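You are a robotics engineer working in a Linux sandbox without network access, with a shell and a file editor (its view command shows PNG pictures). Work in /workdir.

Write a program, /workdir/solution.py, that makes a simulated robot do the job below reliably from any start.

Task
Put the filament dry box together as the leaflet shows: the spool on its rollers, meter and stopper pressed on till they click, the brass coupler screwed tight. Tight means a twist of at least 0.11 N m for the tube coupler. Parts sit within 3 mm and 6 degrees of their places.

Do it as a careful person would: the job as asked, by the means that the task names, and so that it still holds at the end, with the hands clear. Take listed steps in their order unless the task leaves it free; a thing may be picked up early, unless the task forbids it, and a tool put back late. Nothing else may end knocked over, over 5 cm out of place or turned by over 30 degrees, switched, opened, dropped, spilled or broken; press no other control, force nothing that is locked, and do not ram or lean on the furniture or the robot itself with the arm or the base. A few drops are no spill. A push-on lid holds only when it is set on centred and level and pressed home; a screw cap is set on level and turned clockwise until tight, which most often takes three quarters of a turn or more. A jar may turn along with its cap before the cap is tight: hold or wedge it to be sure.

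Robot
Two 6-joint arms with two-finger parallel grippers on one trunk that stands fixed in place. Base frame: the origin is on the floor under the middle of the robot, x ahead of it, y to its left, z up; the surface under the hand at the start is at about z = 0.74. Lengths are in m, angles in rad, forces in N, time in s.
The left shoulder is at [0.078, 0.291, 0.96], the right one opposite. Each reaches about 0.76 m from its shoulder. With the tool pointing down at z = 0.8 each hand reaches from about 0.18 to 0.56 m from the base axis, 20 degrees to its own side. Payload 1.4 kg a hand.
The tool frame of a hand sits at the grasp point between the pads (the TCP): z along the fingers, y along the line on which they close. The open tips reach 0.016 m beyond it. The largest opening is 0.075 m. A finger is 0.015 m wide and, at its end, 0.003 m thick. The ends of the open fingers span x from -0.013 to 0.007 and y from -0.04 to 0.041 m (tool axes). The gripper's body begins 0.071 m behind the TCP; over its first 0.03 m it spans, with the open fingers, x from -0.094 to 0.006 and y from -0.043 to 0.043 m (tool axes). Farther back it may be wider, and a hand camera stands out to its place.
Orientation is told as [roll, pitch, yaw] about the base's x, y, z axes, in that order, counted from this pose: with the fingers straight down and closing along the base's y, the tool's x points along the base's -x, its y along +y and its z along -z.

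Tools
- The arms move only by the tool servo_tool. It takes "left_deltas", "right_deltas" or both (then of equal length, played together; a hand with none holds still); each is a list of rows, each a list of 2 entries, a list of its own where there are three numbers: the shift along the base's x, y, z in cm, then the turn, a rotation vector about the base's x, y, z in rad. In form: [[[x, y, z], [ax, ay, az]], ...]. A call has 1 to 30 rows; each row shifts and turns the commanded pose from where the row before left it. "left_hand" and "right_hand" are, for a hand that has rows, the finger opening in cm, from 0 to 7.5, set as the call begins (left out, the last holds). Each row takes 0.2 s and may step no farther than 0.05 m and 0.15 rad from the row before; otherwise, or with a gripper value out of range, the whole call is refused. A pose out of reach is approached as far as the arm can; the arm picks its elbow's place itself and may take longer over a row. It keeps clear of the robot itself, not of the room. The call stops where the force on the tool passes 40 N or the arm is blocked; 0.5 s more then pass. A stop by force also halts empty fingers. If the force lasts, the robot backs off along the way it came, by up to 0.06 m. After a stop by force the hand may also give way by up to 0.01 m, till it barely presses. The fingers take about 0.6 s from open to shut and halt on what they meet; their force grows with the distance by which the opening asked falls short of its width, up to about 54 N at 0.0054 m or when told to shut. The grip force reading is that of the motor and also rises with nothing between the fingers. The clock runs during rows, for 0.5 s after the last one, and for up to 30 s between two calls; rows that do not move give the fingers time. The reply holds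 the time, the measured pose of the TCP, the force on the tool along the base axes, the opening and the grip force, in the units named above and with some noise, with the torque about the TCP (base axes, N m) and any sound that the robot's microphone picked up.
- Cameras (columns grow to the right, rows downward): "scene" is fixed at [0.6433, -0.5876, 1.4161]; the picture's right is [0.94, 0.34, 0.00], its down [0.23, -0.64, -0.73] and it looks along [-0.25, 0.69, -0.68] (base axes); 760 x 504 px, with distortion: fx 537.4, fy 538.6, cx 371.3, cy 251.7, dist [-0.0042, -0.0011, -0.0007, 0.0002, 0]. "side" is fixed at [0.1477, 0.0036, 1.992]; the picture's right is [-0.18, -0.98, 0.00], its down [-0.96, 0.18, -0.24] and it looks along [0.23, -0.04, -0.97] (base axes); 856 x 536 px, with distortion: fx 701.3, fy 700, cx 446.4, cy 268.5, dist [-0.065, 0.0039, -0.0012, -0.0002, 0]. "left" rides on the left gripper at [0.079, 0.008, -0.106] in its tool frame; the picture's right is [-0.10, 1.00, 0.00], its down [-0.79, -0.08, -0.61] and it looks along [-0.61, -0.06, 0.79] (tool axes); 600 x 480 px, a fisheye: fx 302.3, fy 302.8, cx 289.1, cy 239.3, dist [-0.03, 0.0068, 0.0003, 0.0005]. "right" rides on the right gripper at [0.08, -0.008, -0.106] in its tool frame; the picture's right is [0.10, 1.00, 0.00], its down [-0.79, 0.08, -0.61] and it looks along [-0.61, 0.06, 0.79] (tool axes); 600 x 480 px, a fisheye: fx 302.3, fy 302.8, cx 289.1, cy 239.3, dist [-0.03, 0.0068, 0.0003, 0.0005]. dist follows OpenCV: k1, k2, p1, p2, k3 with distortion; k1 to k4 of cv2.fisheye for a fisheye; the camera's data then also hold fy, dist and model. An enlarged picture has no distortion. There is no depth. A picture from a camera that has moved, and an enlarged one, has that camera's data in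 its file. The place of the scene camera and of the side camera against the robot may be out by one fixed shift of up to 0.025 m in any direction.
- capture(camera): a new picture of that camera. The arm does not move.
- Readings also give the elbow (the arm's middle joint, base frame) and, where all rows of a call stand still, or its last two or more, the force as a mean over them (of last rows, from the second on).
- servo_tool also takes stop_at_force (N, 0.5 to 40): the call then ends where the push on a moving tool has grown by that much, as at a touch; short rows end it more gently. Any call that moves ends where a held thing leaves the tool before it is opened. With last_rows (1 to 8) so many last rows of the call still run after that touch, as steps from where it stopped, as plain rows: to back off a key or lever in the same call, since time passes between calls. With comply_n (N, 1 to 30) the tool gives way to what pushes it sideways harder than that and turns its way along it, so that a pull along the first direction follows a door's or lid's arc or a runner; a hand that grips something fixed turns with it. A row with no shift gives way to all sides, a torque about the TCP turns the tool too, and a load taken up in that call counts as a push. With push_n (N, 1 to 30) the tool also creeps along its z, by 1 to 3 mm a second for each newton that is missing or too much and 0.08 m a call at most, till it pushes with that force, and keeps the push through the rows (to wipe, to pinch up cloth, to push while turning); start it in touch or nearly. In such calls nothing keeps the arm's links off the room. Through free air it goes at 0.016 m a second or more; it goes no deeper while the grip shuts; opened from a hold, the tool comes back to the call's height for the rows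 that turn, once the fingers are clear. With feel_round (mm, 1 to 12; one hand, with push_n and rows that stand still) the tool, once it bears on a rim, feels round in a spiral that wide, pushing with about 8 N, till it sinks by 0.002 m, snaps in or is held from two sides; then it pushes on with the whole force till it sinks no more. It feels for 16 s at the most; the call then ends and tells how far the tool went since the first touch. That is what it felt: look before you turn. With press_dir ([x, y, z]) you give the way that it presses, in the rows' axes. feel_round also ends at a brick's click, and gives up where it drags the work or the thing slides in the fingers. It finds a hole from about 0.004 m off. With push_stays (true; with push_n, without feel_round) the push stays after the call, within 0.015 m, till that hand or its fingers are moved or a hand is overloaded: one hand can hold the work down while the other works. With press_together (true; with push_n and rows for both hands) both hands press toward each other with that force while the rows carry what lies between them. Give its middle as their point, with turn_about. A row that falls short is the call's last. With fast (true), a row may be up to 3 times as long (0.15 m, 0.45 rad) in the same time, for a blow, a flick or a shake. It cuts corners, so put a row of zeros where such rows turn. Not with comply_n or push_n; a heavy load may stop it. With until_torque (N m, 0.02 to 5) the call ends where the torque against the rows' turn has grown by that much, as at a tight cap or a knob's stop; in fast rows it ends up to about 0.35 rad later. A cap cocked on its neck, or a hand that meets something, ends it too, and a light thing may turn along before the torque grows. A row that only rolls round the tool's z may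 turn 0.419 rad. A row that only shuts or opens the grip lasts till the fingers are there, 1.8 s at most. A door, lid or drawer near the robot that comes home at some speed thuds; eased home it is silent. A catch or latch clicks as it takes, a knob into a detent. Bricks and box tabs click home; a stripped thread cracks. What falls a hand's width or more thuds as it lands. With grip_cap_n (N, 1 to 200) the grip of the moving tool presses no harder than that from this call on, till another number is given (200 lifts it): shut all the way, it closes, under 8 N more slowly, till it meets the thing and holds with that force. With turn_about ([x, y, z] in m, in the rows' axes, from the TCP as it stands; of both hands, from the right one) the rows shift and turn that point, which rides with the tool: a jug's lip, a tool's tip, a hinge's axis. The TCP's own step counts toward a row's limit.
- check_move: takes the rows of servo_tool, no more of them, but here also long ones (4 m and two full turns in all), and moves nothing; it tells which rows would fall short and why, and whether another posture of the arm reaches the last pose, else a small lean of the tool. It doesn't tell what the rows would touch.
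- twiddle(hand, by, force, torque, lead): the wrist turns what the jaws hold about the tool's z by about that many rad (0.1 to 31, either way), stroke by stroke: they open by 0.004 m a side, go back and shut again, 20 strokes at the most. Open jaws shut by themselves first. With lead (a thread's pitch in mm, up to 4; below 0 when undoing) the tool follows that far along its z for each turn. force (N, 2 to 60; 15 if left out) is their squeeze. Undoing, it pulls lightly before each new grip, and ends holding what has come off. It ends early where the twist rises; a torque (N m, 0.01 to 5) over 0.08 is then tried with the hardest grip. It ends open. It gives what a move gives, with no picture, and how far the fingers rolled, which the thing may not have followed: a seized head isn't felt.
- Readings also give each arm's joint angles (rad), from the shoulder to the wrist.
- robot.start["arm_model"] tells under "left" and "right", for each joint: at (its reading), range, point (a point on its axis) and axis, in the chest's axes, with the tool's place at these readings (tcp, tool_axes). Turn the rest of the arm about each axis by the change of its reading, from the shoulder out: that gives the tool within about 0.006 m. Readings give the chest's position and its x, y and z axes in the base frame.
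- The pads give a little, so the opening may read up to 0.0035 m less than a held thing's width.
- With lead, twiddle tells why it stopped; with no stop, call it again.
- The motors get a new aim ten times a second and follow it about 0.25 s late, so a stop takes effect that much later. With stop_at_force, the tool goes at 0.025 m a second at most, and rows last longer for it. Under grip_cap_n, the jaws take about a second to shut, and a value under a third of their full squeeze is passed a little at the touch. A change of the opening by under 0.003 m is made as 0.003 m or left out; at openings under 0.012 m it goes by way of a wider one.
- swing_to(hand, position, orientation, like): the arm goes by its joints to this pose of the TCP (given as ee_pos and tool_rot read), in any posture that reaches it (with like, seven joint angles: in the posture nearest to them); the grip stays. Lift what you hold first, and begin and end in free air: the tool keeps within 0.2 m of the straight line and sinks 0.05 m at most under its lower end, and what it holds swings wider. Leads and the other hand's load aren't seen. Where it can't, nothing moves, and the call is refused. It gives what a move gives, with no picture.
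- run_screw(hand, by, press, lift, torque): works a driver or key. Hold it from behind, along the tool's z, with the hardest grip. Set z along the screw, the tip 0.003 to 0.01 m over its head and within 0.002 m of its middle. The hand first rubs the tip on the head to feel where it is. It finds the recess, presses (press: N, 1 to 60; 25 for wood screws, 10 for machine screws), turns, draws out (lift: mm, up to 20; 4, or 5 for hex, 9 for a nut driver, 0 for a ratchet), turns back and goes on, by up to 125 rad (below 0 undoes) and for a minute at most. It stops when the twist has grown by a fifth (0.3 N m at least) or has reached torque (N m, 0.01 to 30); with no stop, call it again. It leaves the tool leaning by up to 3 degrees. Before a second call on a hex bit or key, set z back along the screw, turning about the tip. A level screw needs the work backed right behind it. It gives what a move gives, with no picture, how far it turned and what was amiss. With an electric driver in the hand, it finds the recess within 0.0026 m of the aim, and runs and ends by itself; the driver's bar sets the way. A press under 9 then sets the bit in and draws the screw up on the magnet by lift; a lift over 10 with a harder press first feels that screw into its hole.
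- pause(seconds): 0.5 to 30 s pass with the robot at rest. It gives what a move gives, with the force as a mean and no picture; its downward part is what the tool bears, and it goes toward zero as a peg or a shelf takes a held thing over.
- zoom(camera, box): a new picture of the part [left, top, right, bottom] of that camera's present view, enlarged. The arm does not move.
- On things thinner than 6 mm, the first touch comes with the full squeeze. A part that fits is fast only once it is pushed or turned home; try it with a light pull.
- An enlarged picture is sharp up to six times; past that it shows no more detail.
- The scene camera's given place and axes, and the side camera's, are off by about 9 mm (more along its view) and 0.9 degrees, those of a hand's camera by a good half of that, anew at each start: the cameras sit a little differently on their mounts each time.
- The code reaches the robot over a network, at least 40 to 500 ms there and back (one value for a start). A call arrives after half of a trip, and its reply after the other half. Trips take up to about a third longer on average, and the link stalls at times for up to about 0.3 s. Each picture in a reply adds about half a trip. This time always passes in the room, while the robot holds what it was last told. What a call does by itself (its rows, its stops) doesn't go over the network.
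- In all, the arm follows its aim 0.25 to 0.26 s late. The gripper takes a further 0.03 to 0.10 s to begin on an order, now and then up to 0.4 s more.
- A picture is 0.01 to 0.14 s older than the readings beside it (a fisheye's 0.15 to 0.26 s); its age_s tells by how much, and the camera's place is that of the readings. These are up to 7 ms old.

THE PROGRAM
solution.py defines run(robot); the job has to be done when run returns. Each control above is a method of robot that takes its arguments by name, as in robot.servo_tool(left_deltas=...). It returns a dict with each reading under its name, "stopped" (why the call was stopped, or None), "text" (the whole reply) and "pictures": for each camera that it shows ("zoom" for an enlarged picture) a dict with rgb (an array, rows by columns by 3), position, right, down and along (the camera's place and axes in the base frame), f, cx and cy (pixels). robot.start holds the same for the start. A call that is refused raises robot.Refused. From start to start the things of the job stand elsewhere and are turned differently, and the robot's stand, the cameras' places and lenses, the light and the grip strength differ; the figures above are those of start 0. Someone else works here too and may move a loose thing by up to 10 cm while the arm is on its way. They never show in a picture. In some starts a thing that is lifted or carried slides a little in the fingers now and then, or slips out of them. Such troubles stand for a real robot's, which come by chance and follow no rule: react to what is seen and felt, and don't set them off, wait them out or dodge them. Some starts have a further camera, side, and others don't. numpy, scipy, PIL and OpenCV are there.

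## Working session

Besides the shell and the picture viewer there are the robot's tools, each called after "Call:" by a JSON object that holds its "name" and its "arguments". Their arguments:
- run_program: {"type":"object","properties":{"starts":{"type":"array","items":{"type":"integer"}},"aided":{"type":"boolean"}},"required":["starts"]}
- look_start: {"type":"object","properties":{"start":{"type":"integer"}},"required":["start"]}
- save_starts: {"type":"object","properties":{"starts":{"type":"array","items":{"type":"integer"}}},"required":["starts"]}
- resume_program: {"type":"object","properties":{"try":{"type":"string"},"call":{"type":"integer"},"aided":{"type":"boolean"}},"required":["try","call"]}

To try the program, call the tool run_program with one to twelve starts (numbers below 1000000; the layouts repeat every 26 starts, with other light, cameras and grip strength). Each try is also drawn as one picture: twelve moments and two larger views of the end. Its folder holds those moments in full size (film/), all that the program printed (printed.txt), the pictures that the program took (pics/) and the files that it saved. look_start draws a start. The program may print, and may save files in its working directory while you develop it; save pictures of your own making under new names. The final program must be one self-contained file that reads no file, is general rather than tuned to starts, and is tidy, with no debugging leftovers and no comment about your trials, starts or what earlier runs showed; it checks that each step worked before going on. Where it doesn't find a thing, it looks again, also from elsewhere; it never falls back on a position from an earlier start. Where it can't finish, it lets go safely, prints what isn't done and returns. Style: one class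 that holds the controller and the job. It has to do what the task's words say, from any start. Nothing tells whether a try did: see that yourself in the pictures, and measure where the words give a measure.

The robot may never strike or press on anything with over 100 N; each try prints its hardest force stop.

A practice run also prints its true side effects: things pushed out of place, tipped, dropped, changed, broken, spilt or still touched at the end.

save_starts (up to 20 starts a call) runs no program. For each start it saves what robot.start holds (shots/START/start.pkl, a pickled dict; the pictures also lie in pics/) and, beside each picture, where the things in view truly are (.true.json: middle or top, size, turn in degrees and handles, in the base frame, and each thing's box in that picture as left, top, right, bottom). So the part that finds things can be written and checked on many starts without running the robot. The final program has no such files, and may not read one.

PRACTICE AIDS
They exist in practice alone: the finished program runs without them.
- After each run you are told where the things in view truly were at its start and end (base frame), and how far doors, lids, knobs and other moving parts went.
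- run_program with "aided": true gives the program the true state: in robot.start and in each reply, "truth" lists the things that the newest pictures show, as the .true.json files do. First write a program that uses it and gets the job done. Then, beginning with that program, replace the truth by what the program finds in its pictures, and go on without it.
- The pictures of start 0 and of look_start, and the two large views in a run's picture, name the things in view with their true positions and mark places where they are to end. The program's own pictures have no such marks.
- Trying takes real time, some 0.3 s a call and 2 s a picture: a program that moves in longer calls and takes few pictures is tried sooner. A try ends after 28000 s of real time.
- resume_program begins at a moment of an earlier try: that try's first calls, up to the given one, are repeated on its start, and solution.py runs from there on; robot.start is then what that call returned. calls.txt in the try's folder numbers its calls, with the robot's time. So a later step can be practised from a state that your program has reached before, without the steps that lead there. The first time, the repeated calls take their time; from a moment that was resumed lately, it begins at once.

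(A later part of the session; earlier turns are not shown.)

```bash
cd /workdir; ls; ls src dev; wc -l src/*.py
```

```text
bak
dev
pics
runs
shots
solution.py
src
start0
tmp
dev:
__pycache__
common.py
devjob.py
edit.py
eng.py
harness.py
jd.py
mont.py
ov.py
plot.py
sv.py

src:
a_geometry.py
b_fit.py
c_models.py
d_arms.py
e_kinds.py
f_search.py
g_control.py
h_survey.py
i_hands.py
j_job.py
  139 src/a_geometry.py
  239 src/b_fit.py
   82 src/c_models.py
  184 src/d_arms.py
  126 src/e_kinds.py
  154 src/f_search.py
  282 src/g_control.py
  146 src/h_survey.py
  156 src/i_hands.py
   54 src/j_job.py
 1562 total
```

```bash
cd /workdir; cat solution.py; cat src/g_control.py
```

```text
import sys; sys.path.insert(0,'/workdir/dev')
from devjob import *
def run(robot):
    job=start(robot,'/workdir/runs/014_start4/state_survey.pkl'); arm=job.arms[0]; out=[]
    try:
        q0=np.array([-.435,.95,.8,1.25,.03,-.45]); job.travel(arm,q0)
        job.send(arm,[q0]*3); F=link_frames(q0); T0=F[-1]; rad=unit(F[3][:3,3]-F[1][:3,3])
        def go(tag,offs,hold=2):
            cs=[solve_joints(shift(np.array(o)*MM)@T0) for o in offs]
            job.send(arm,cs+[cs[-1]]*hold); out.append((tag,arm.command.copy(),np.array(job.reply['left_joint angles']),arm.reading.copy(),job.reply['t'],job.reply.get('left_mean force')))
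        for k in range(5): go('zero',[rad*0])
        for k in range(6): go('tiny',[rad*.01*k])
        for k in list(range(1,20))+list(range(18,-12,-1)): go('stair',[rad*.5*k],1)
        for k in range(8): go('radial',[-rad*16]*3+[-rad*d for d in(12,8,4,0)],8)
        for k in range(8): go('vert',[Z*40]*3+[Z*d for d in(32,24,16,8,0)],8)
        for k in range(4): go('zero',[rad*0])
    except Exception: traceback.print_exc(file=sys.stdout)
    finally: job.robot.save(); pickle.dump(out,open('out.pkl','wb'))


# ---------------------------------------------------------------- the robot and its job

OPEN = 0.075
STRIDE = np.array([0.07, 0.07, 0.08, 0.1, 0.1, 0.13])      # joint travel in one row
PADDING = 0.015                                            # clearance kept on the way
STANDOFF = 0.045                                           # from here the fingers come straight in on a part
SPARE = 0.02                                               # the fingers open this much wider than a part
LIKELY = 0.55                                              # least score of a thing that is searched for
SURE = 0.25                                                # least share of edges found on a thing that is seen


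class Trouble(Exception):
    """A step that can't be done as things stand."""


class NoWay(Trouble):
    """A place that an arm can't get to."""


def rides_on(thing, carrier):
    return thing.carrier is not None and (thing.carrier is carrier or rides_on(thing.carrier, carrier))


class DryBoxJob:
    def __init__(self, robot):
        self.robot = robot
        self.random = np.random.default_rng(0)
        self.heard = ""
        self.arms = [self.new_arm(name, side) for name, side in (("left", 1), ("right", -1))]
        self.things, self.lost, self.board = {}, [], None
        self.unseen = UNSEEN
        self.sightings, self.views = [], []
        self.read(robot.start)

    # ------------------------------------------------------------ moving

    def new_arm(self, name, side):
        start = self.robot.start
        points, picture = start["arm_model"][name]["point"], start["pictures"][name]
        foot = shift(np.add(start["chest position"], [*points[0][:2], points[1][2]]))
        tool = self.reported_tool(start, name)
        mount = inverse(tool) @ lens_pose(picture)
        return Record(name=name, side=side, foot=foot, errors=np.zeros(len(ERROR_SPREAD)), held=None,
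                      command=solve_joints(inverse(foot) @ tool), play=FRICTION_LAG.copy(), droop=np.zeros(6),
                      sense=np.zeros(6), load=0.0, engaged=False,
                      lens={key: picture[key] for key in ("f", "fy", "cx", "cy", "dist", "model")},
                      size=np.array(picture["rgb"].shape[1::-1]), reported_mount=mount, mount=mount, tones=[])

    @staticmethod
    def reported_tool(reply, name):
        rotation = Rotation.from_euler("xyz", reply[name + "_tool_rot"]).as_matrix() @ np.diag([-1, 1, -1])
        return pose(rotation, reply[name + "_ee_pos"])

    @staticmethod
    def note_tool(arm, tool):
        arm.reading = solve_joints(inverse(arm.foot) @ tool)
        arm.joints = arm.reading - BACKLASH * np.tanh((arm.command - arm.reading) / 0.003)
        if arm.held is not None:
            arm.held.pose = true_tool(arm) @ arm.grasp

    def read(self, reply):
        self.reply = reply
        self.heard += reply.get("text", "")
        for arm in self.arms:
            self.note_tool(arm, self.reported_tool(reply, arm.name))
            arm.opening = reply[arm.name + "_opening"]
            arm.force = np.array(reply.get(arm.name + "_mean force", reply[arm.name + "_ft_force"]))
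            arm.torque = np.array(reply[arm.name + "_wrist_torque"])

    def send(self, arm, commands, **options):
        """Play joint commands as rows of the servo."""
        rows, last = [], link_frames(arm.command)[-1]
        for command, tool in zip(commands, link_frames(np.array(commands))[-1]):
            step, last = between(last, tool), tool
            parts = int(max(length(step[:3]) / 0.048, length(step[3:]) / 0.145)) + 1
            rows += [(command, [list(step[:3] * 100 / parts), list(step[3:] / parts)])] * parts
        for k in range(0, len(rows), 30):
            reply = self.robot.servo_tool(**{arm.name + "_deltas": [row for _, row in rows[k:k + 30]]}, **options)
            arm.command = rows[k:k + 30][-1][0]
            self.read(reply)
            stopped = reply["stopped"] or "out of reach" in reply["text"]
            if stopped:
                self.regain(arm)
            if arm.held is not None and arm.opening < arm.width - 4 * MM:
                thing, arm.held, arm.load = arm.held, None, 0.0
                raise self.missing(thing, "slipped out of the fingers")
            if stopped:
                raise Trouble(f"the {arm.name} arm was stopped ({reply['stopped'] or 'out of reach'})")

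    def missing(self, thing, how="is not where it was"):
        """Note that a thing has to be looked for; returns the trouble to raise."""
        self.lost.append(thing)
        return Trouble(f"the {thing.name} {how}")

    def regain(self, arm):
        """After a stop the servo's aim is unknown: set it anew to where the arm stands."""
        arm.command = arm.reading
        try:
            self.read(self.robot.swing_to(hand=arm.name, position=self.reply[arm.name + "_ee_pos"],
                                          orientation=self.reply[arm.name + "_tool_rot"],
                                          like=self.reply[arm.name + "_joint angles"]))
        except self.robot.Refused:
            pass

    @staticmethod
    def give(arm, joints, point, force):
        """How far the joints' aim has to lead them for the tool to exert a force at a point of its frame."""
        return tool_slopes(arm, joints, carry(true_tool(arm, joints), point))[:3].T @ force / STIFFNESS

    def slack(self, arm, joints):
        """The lead of the joints' aim at which they bear the load and their friction is idle."""
        if arm.held is None:
            return arm.droop
        return arm.droop + self.give(arm, joints, carry(arm.grasp, arm.held.kind.shape.centre), Z * arm.load)

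    def drive(self, arm, path, fine=False, free=True, **options):
        """Take the links along a path of joint angles, leading each joint by its friction lag.

        On a fine move a joint that keeps its direction keeps its lag. In free air the lag that is left at the end
        refines what is known of the friction and the load.
        """
        path = np.array(path)
        moving = np.abs(path - arm.joints).max(0) > (1e-4 if fine else 0.002)
        commands, before, lag, earlier = [arm.command], arm.joints, arm.command - arm.joints, arm.sense
        for joints in path:
            arm.sense = np.where(moving & (np.abs(joints - before) > 1e-5), np.sign(joints - before), arm.sense)
            lead = np.where(fine & (arm.sense == earlier), lag, self.slack(arm, joints) + arm.sense * arm.play)
            commands.append(np.where(moving, joints + lead, commands[-1]))
            before = joints
        self.send(arm, commands[1:] + commands[-1:] * 2, **options)
        if free and not fine:
            short = np.clip(before - arm.joints, -0.02, 0.02) * moving
            arm.droop = arm.droop + 0.5 * short
            arm.play = arm.play + 0.1 * short * arm.sense

    def glide(self, arm, goal, pace=0.012, **options):
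        """Take the tool to a pose along a straight line, by so many metres a row."""
        start = true_tool(arm)
        step = between(start, goal)
        count = int(max(length(step[:3]), length(step[3:]) * 0.2) / pace) + 1
        path = joints_for(arm, np.array([nudged(start, step * k / count) for k in range(count + 1)]))
        if joint_room(path[1:]).min() < 0.005:
            raise Trouble(f"the {arm.name} arm doesn't reach there")
        self.drive(arm, path[1:] - path[0] + arm.joints, **options)

    def settle(self, arm, goal, point=PAD, within=(0.6 * MM, 1.5 * MM, 0.02), tries=6):
        """Bring a point of the tool to its place at a goal, within a level, a vertical and an angular tolerance.

        Every joint that moves adds scatter, the more if it turns back, so only those move that are worth it.
        """
        scale = np.repeat(within, [2, 1, 3])
        for _ in range(tries):
            tool = true_tool(arm)
            error = np.r_[carry(goal, point) - carry(tool, point), between(tool, goal)[3:]] / scale
            slopes = tool_slopes(arm, arm.joints, carry(tool, point)) / scale[:, None]
            options = []
            for chosen in itertools.product((0, 1), repeat=6):
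                used = slopes * chosen
                step = np.linalg.solve(used.T @ used + np.eye(6) * 400, used.T @ error)
                scatter = np.where(step * arm.sense > 0, 0.0012, 0.0028) * length(used.T)
                options.append((length(np.r_[error - used @ step, scatter]), step))
            step = min(options, key=lambda option: option[0])[1]
            if length(error) < 1 or not step.any():
                break
            self.drive(arm, [arm.joints + step], fine=True)

    def relax(self, arm):
        """Take the strain out of an arm that touches something."""
        arm.sense = np.zeros(6)
        self.send(arm, [arm.joints + self.slack(arm, arm.joints)] * 2)

    def grip(self, arm, opening, **options):
        self.send(arm, [arm.command], **{arm.name + "_hand": min(opening, OPEN) * 100}, **options)

    def obstacles(self, *excepted):
        solids = FURNITURE + self.unseen + (placed(self.board.kind.solids, self.board.pose) if self.board else [])
        for thing in self.things.values():
            if all(thing is not other for other in [*excepted, *self.lost, *(arm.held for arm in self.arms)]):
                solids = solids + placed(thing.kind.solids, thing.pose)
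        return solids

    def balls_of(self, arm, opening=None):
        """The hand and what it holds, as balls in the tool frame."""
        balls = hand_balls(arm.opening if opening is None else opening)
        if arm.held is None:
            return balls
        load = arm.held.kind.balls
        return np.r_[balls, np.c_[carry(arm.grasp, load[:, :3]), load[:, 3]]]

    def route(self, arm, goal, balls):
        """Joint waypoints of a short clear way to a goal."""
        solids, start = self.obstacles(), arm.joints
        ends = arm_clearance(arm, np.array([start, goal]), balls, solids)

        def clear(origins, targets):
            path = origins[:, None] + (targets - origins)[:, None] * np.linspace(0, 1, 15)[1:, None]
            gone = [np.abs(path - end).max(-1) for end in (start, goal)]
            needed = np.minimum(PADDING, np.minimum(ends[0] + 0.06 * gone[0], ends[1] + 0.06 * gone[1]) - MM)
            return (arm_clearance(arm, path.reshape(-1, 6), balls, solids).reshape(needed.shape) >= needed).all(1)

        def passable(way):
            marks = np.concatenate([way[:1]] + [strides(a, b, 0.5) for a, b in zip(way, way[1:])])
            return clear(marks[:-1], marks[1:]).all()

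        if passable([start, goal]):
            return [goal]
        raised = [self.raised_from(arm, end, balls, solids, clear) for end in (start, goal)]
        ways = [[start, a, goal] for a in np.concatenate(raised)] + [[start, a, b, goal] for a in raised[0] for b in raised[1]]
        ways.sort(key=lambda way: (np.abs(np.diff(way, axis=0)) / STRIDE).max(1).sum() + len(way))
        for way in ways[:40] + ways[40::len(ways) // 120 + 1]:
            if passable(way):
                return way[1:]
        raise NoWay(f"no clear way for the {arm.name} arm")

    def raised_from(self, arm, end, balls, solids, clear):
        """Postures above a posture that can be reached from it in one clear move."""
        tool = true_tool(arm, end)
        heights = self.random.uniform(0.01, max(0.05, 1.12 - tool[2, 3]), 300)
        steps = self.random.normal(size=(300, 6)) * heights[:, None] * [0.35, 0.35, 0, 1, 1, 1] + heights[:, None] * np.r_[Z, 0, 0, 0]
        joints = joints_for(arm, np.array([nudged(tool, step) for step in steps]))
        joints = joints[joint_room(joints) > 0.06][:80]
        joints = joints[arm_clearance(arm, joints, balls, solids) > PADDING][:30]
        return joints[clear(np.tile(end, (len(joints), 1)), joints)] if len(joints) else joints

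    def travel(self, arm, goal, opening=None):
        """Go to a posture by a clear way, easing in and out of each leg."""
        way = [arm.joints] + self.route(arm, goal, self.balls_of(arm, max(arm.opening, opening or 0)))
        path = []
        for start, end in zip(way, way[1:]):
            count = int(1.3 * (np.abs(end - start) / STRIDE).max()) + 2
            shares = np.arange(1, count + 1) / count
            path += list(start + (end - start) * (shares - 0.6 * np.sin(2 * np.pi * shares) / (2 * np.pi))[:, None])
        self.drive(arm, path, **({} if opening is None else {arm.name + "_hand": opening * 100}))

    def park(self, arm):
        tool = standing([0.25, 0.5 * arm.side, 0.985], arm.side * 45 * DEG) @ spin(Y * np.pi)
        goal = joints_for(arm, tool)
        if np.abs(goal - arm.joints).max() > 0.15:
            self.travel(arm, goal)

    def choose(self, arm):
        """Make room for one arm to work."""
        self.park(self.arms[arm is self.arms[0]])

    # ------------------------------------------------------------ looking

    def picture(self, arm, box=None):
        """A view from a hand's camera, whole or enlarged."""
        reply = self.robot.capture(camera=arm.name) if box is None else self.robot.zoom(camera=arm.name, box=box)
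        picture = reply["pictures"][arm.name if box is None else "zoom"]
        self.note_tool(arm, lens_pose(picture) @ inverse(arm.reported_mount))
        tone = wood_tone(picture["rgb"]) if box is None or not arm.tones else None
        if tone is not None and self.board is None:
            arm.tones.append(tone)
        lens = arm.lens if box is None else {key: picture[key] for key in ("f", "cx", "cy")}
        return self.posed(Record(rgb=picture["rgb"], lens=lens, arm=arm, joints=arm.joints, opening=arm.opening))

    @staticmethod
    def posed(view):
        """The view with its camera's pose and colour balance as they are known by now."""
        tool = true_tool(view.arm, view.joints)
        view.pose, view.cache = tool @ view.arm.mount, {}
        view.blockers = [(fingers_shape(round(view.opening, 3)), tool), (PALM, tool)]
        view.tone = np.median(view.arm.tones or [np.full(3, 5.1)], 0).astype(np.float32)
        return view

    def look_at(self, arm, point, radius):
        """An enlarged view of the ball around a point."""
        local = carry(inverse(true_tool(arm) @ arm.mount), point)
        half = np.clip(arm.lens["f"] * np.arcsin(min(1, radius / length(local))), 50, 200)
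        middle = np.clip(project(arm.lens, local), half, arm.size - half)
        return self.picture(arm, [int(value) for value in np.r_[middle - half, middle + half]])

    def sight_fingers(self, arm, views):
        """Find how the camera really sits on the hand from pictures of the open fingers."""
        for view in views:
            view.pose, view.blockers = arm.reported_mount, [(PALM, np.eye(4))]
        found = fit(fingers_shape(OPEN), np.eye(4), views, [0.006] * 6, (14, 10, 6, 4, 2, 1, 0.7))
        arm.mount = inverse(found.pose) @ arm.reported_mount
        return found.support
```

```bash
cd /workdir; cat src/a_geometry.py src/d_arms.py
```

```text
"""Assemble the filament dry box as its leaflet shows, with two arms and their hand cameras."""
import contextlib
import functools
import itertools
from types import SimpleNamespace as Record

import cv2
import numpy as np
from scipy.spatial import ConvexHull
from scipy.spatial.transform import Rotation

MM = 1e-3
DEG = np.pi / 180
X, Y, Z = np.eye(3)
TABLE, BOARD = 0.74, 0.746      # heights of the table and of the board that the kit lies on


# ---------------------------------------------------------------- poses

def turn(vector):
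    """Rotation matrix of a rotation vector."""
    return cv2.Rodrigues(np.asarray(vector, float))[0]


def turn_of(matrix):
    """Rotation vector of a rotation matrix or pose, or of a stack of them."""
    return Rotation.from_matrix(matrix[..., :3, :3]).as_rotvec()


def pose(rotation=np.eye(3), position=(0, 0, 0)):
    result = np.eye(4)
    result[:3, :3], result[:3, 3] = rotation, position
    return result


def shift(vector):
    return pose(position=vector)


def spin(vector):
    return pose(turn(vector))


def inverse(frame):
    return pose(frame[:3, :3].T, -frame[:3, :3].T @ frame[:3, 3])


def carry(frame, points):
    return np.asarray(points) @ frame[:3, :3].T + frame[:3, 3]


def carry_each(frames, points):
    """Points carried by each frame of a stack."""
    return points @ np.swapaxes(frames[..., :3, :3], -1, -2) + frames[..., None, :3, 3]


def spins(axis, angles):
    """A stack of frames turned about one axis."""
    cross = np.zeros((4, 4))
    cross[:3, :3] = np.cross(np.eye(3), axis)
    angles = np.asarray(angles, float)[..., None, None]
    return np.eye(4) + np.sin(angles) * cross + (1 - np.cos(angles)) * (cross @ cross)


def unit(vector):
    return vector / np.maximum(np.linalg.norm(vector, axis=-1, keepdims=True), 1e-12)


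def length(vector):
    return np.linalg.norm(vector, axis=-1)


def nudged(frame, step):
    """The frame shifted by step[:3] and turned about its own origin by step[3:], in outer axes."""
    return pose(turn(step[3:]) @ frame[:3, :3], frame[:3, 3] + step[:3])


def between(start, end):
    """The step that takes one frame to another, as nudged() reads it."""
    return np.r_[end[:3, 3] - start[:3, 3], turn_of(end[:3, :3] @ start[:3, :3].T)]


def swing(start, end):
    """The shortest rotation that takes one direction to another."""
    axis = np.cross(start, end)
    return turn(unit(axis) * np.arctan2(length(axis), start @ end))


def heading(frame, axis=0):
    return np.arctan2(frame[1, axis], frame[0, axis])


def standing(position, yaw=0.0):
    return pose(turn(Z * yaw), position)


def lean(frame):
    """Angle between a frame's z and the vertical."""
    return np.arccos(np.clip(frame[2, 2], -1, 1))


# ---------------------------------------------------------------- cameras

def lens_pose(picture):
    left, _, right = np.linalg.svd(np.c_[picture["right"], picture["down"], picture["along"]])
    return pose(left @ right, picture["position"])


def project(lens, points):
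    """Pixels of points given in the camera's axes."""
    x, y, z = np.moveaxis(np.asarray(points, float), -1, 0)
    k = lens.get("dist")
    if lens.get("model") == "fisheye":
        radius = np.maximum(np.hypot(x, y), 1e-12)
        angle = np.arctan2(radius, z)
        scale = angle * np.polyval([*k[::-1], 1], angle ** 2) / radius
    else:
        z = np.maximum(z, 1e-4)
        scale = 1 / z
        if k is not None:
            scale = scale * np.polyval([k[4], k[1], k[0], 1], np.minimum((x * x + y * y) / z ** 2, 2))
    return np.stack([lens["f"] * x * scale + lens["cx"], lens.get("fy", lens["f"]) * y * scale + lens["cy"]], -1)


def sight_lines(lens, pixels):
    """Unit directions, in the camera's axes, of pixels."""
    pixels = np.asarray(pixels, float)
    flat = (pixels - [lens["cx"], lens["cy"]]) / [lens["f"], lens.get("fy", lens["f"])]
    seen = length(flat)[..., None]
    true, k = seen, lens.get("dist")
    if lens.get("model") == "fisheye":
        for _ in range(5):
            true = seen / np.polyval([*k[::-1], 1], true ** 2)
        return np.concatenate([unit(flat) * np.sin(true), np.cos(true)], -1)
    if k is not None:
        for _ in range(5):
            true = seen / np.polyval([k[4], k[1], k[0], 1], true ** 2)
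    return unit(np.concatenate([unit(flat) * true, np.ones_like(true)], -1))



# ---------------------------------------------------------------- kinematics

# Joint axes and their offsets from the joint before: swivel, shoulder, elbow, wrist pitch, wrist side, roll.
LINKS = ((Z, (0, 0, 0)), (Y, (0.02, 0, 0)), (Y, (0, 0, 0.264)), (Y, (-0.06, 0, 0.245)), (-X, (0, 0, 0.074)), (Z, (0, 0, 0)))
TOOL_OFFSET = np.array([0.044, 0, 0.1663])
UPPER_ARM, FOREARM, ELBOW_CRANK = 0.264, np.hypot(0.245, 0.06), np.arctan2(0.06, 0.245)
JOINT_LOW = np.array([-2.2, -1.0, ELBOW_CRANK + 0.25, -1.535, -1.535, -2.059])
JOINT_HIGH = np.array([2.2, 2.05, 2.9, 1.535, 1.535, 2.059])
FRICTION_LAG = np.array([10, 24, 15, 13, 16, 14]) * 1e-3      # how far a joint trails its command
STIFFNESS = np.array([80, 80, 80, 12, 10, 10])               # N m per rad
BACKLASH = np.array([3.3, 0, 0, 0, 2.1, 1.5]) * 1e-3
# Expected size of an arm's errors: joint zeros, sag, the foot's pose, the tool's pose.
ERROR_SPREAD = np.repeat([0.03, 0.04, 0.007, 0.012, 0.002, 0.005], [6, 4, 3, 3, 3, 3])


def link_frames(joints):
    """Frames of the six links and of the tool, relative to the arm's foot; joints may be a stack."""
    frames = [np.eye(4)]
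    for k, (axis, offset) in enumerate(LINKS):
        frames.append(frames[-1] @ shift(offset) @ spins(axis, joints[..., k]))
    return frames[1:] + [frames[-1] @ shift(TOOL_OFFSET)]


def solve_joints(tool):
    """Joint angles for tool poses relative to the arm's foot (nan where out of reach)."""
    x, z = tool[..., :3, 0], tool[..., :3, 2]
    wrist = tool[..., :3, 3] - TOOL_OFFSET[0] * x - TOOL_OFFSET[2] * z
    swivel = np.arctan2(wrist[..., 1], wrist[..., 0])
    level = np.swapaxes(spins(Z, swivel)[..., :3, :3], -1, -2)
    x, z, wrist = (np.moveaxis((level @ v[..., None])[..., 0], -1, 0) for v in (x, z, wrist))
    pitch, side = np.arctan2(z[0], z[2]) % (2 * np.pi), np.arcsin(np.clip(z[1], -1, 1))
    out = wrist[0] - LINKS[1][1][0] - LINKS[4][1][2] * np.sin(pitch)
    up = wrist[2] - LINKS[4][1][2] * np.cos(pitch)
    cosine = (out ** 2 + up ** 2 - UPPER_ARM ** 2 - FOREARM ** 2) / (2 * UPPER_ARM * FOREARM)
    bend = np.where(np.abs(cosine) < 1, np.arccos(np.clip(cosine, -1, 1)), np.nan)
    shoulder = np.arctan2(out, up) - np.arctan2(FOREARM * np.sin(bend), UPPER_ARM + FOREARM * np.cos(bend))
    roll = np.arctan2(x[1] * np.cos(side) - (x[0] * np.sin(pitch) + x[2] * np.cos(pitch)) * np.sin(side),
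                      x[0] * np.cos(pitch) - x[2] * np.sin(pitch))
    elbow = bend + ELBOW_CRANK
    return np.stack([swivel, shoulder, elbow, pitch - shoulder - elbow, side, roll], -1)


def joint_errors(errors, joints):
    """How far the links stand from their readings: zero offsets, and sag in proportion to gravity's lever."""
    slopes = np.cumsum(joints[..., 1:4], -1) - [0, ELBOW_CRANK, 0]
    levers = np.cumsum((np.sin(slopes) * [UPPER_ARM, FOREARM, 0.14])[..., ::-1], -1)[..., ::-1]
    sideways = -0.07 * np.sin(joints[..., 4:5]) * np.cos(slopes[..., 2:])
    still = np.zeros_like(sideways)
    return errors[:6] + np.concatenate([still, errors[6:9] * levers, -errors[9] * sideways, still], -1)


def true_frames(arm, joints, errors=None):
    """Where the links and the tool of an arm really are, by its calibration."""
    errors = arm.errors if errors is None else errors
    frames = [nudged(arm.foot, errors[10:16]) @ f for f in link_frames(joints + joint_errors(errors, joints))]
    return frames[:-1] + [frames[-1] @ nudged(np.eye(4), errors[16:])]


def true_tool(arm, joints=None):
    return true_frames(arm, arm.joints if joints is None else joints)[-1]


def joints_for(arm, tool):
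    """The joint angles at which the tool really has the given poses."""
    ideal = solve_joints(inverse(nudged(arm.foot, arm.errors[10:16])) @ tool @ inverse(nudged(np.eye(4), arm.errors[16:])))
    return ideal - joint_errors(arm.errors, ideal - arm.errors[:6])


def joint_room(joints):
    """Distance from the nearest joint limit, negative where a pose is out of reach."""
    return np.nan_to_num(np.minimum(joints - JOINT_LOW, JOINT_HIGH - joints).min(-1), nan=-1)


def tool_slopes(arm, joints, point):
    """Motion of a point that rides with the tool, and the tool's turn, per joint angle."""
    frames = true_frames(arm, joints)
    axes = [frame[:3, :3] @ axis for frame, (axis, _) in zip(frames, LINKS)]
    return np.array([np.r_[np.cross(axis, point - frame[:3, 3]), axis] for frame, axis in zip(frames, axes)]).T


def calibrate(arms, sightings, landmark):
    """Errors of the arms, and the pose of a landmark, that best explain how the hand cameras saw it."""
    size = len(ERROR_SPREAD)
    state = np.concatenate([arm.errors for arm in arms] + [np.zeros(6)])
    level = between(landmark, standing([*landmark[:2, 3], BOARD], heading(landmark)))
    expected = np.r_[np.zeros(size * len(arms)), level]
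    spread = np.concatenate([ERROR_SPREAD] * len(arms) + [[1, 1, 0.003, 0.012, 0.012, 1]])

    def gaps(values):
        place, result = nudged(landmark, values[-6:]), np.zeros((len(sightings), 6))
        for k, arm in enumerate(arms):
            own = [i for i, s in enumerate(sightings) if s.arm is arm]
            if own:
                tools = true_frames(arm, np.array([sightings[i].joints for i in own]), values[k * size:(k + 1) * size])[-1]
                seen = tools @ np.array([sightings[i].from_tool for i in own])
                result[own] = np.c_[seen[:, :3, 3] - place[:3, 3], turn_of(seen @ inverse(place))]
        return result / np.repeat([0.0009, 0.004], 3)

    for _ in range(4):
        now = gaps(state)
        weight = np.repeat(1 / (1 + (now ** 2).sum(1) / (4 * np.median((now ** 2).sum(1)) + 12)), 6)
        slopes = np.stack([(gaps(state + 1e-6 * e) - now).ravel() for e in np.eye(len(state))], 1) / 1e-6
        state = state - np.linalg.solve(slopes.T @ (slopes * weight[:, None]) + np.diag(spread ** -2),
                                        slopes.T @ (now.ravel() * weight) + (state - expected) / spread ** 2)
    return [state[k * size:(k + 1) * size] for k in range(len(arms))], nudged(landmark, state[-6:]), length(gaps(state))


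# ---------------------------------------------------------------- clearance

FAR = 0.03      # clearances beyond this are not told apart


def box(frame, half_sizes):
    return Record(frame=frame, half=np.array(half_sizes, float), round=False)


def drum(frame, radius, half_height):
    return Record(frame=frame, half=np.array([radius, radius, half_height], float), round=True)


def placed(solids, frame):
    return [Record(frame=frame @ solid.frame, half=solid.half, round=solid.round) for solid in solids]


def distance_to(solid, points):
    """Signed distance from points to a box or drum."""
    local = carry(inverse(solid.frame), points)
    if solid.round:
        beyond = np.stack([length(local[..., :2]), np.abs(local[..., 2])], -1) - solid.half[1:]
    else:
        beyond = np.abs(local) - solid.half
    return length(np.maximum(beyond, 0)) + np.minimum(beyond.max(-1), 0)


def clearance(balls, radii, solids):
    """For each set of balls (sets, balls, 3), the least gap to the solids."""
    gaps = np.full(balls.shape[:2], FAR)
    x, y, z = (np.ascontiguousarray(balls[..., k]) for k in range(3))
    for solid in solids:
        centre, extent = solid.frame[:3, 3], np.abs(solid.frame[:3, :3]) @ solid.half + FAR
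        near = np.nonzero((np.abs(z - centre[2]) < extent[2] + radii) & (np.abs(x - centre[0]) < extent[0] + radii)
                          & (np.abs(y - centre[1]) < extent[1] + radii))
        gaps[near] = np.minimum(gaps[near], distance_to(solid, balls[near]) - radii[near[1]])
    return gaps.min(1)


def in_sight(eyes, points, solids):
    """For each eye and each point, whether the line between them passes the solids' bounding boxes."""
    free = np.ones((len(eyes), len(points)), bool)
    for solid in solids:
        start, end = carry(inverse(solid.frame), eyes)[:, None], carry(inverse(solid.frame), points)[None]
        planes = (np.array([-1, 1])[:, None, None, None] * solid.half - start) / (end - start + 1e-9)
        free &= np.maximum(planes.min(0).max(-1), 0) > np.minimum(planes.max(0).min(-1), 1)
    return free


def hand_balls(opening):
    """Balls (x, y, z, radius) in the tool frame that fill the hand; the farther from the tips, the more padded."""
    balls = [(88, 0, -118, 32)] + [(x, 0, -122, 14) for x in (0, 20, 40, 60)] + [(-44, 0, z, 38) for z in (-105, -135, -165)]
    balls += [(x, y, -76, 18) for x in (-84, -57, -31, -4) for y in (-40, -13, 13, 40)]
    for z, back, thickness, count in ((14.5, -5.5, 3, 3), (9, -10, 4, 4), (2, -17, 5, 4), (-6, -24, 7, 4), (-16, -34, 10, 4),
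                                      (-28, -53, 15, 4), (-40, -78, 21, 5), (-55, -97, 29, 5)):
        radius = thickness / 2
        balls += [(x, side * (opening / 2 / MM + radius), z, radius + max(0, -z) / 20)
                  for x in np.linspace(back + radius, 6.5 - radius, count) for side in (-1, 1)]
    return np.array(balls) * MM


def arm_clearance(arm, joints, balls, solids):
    """Least gap between the solids and an arm whose tool carries the given balls, for a stack of joint angles."""
    frames = true_frames(arm, joints)
    forearm = np.array([(-0.06, 0, 0.1), (-0.06, 0, 0.17), (-0.06, 0, 0.245)])
    wrist = np.array([(0, 0, 0.04), (-0.06, 0, 0.074)])
    centres = np.concatenate([carry_each(frames[-1], balls[:, :3]), carry_each(frames[2], forearm),
                              carry_each(frames[3], wrist)], 1)
    return clearance(centres, np.r_[balls[:, 3], [0.05] * 5], solids)


def strides(start, end, size):
    """Evenly spaced joint angles from just after start to end, no joint moving by more than size at a time."""
    count = max(1, int(np.ceil(np.abs(end - start).max() / size)))
    return start + (end - start) * (np.arange(1, count + 1) / count)[:, None]
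```

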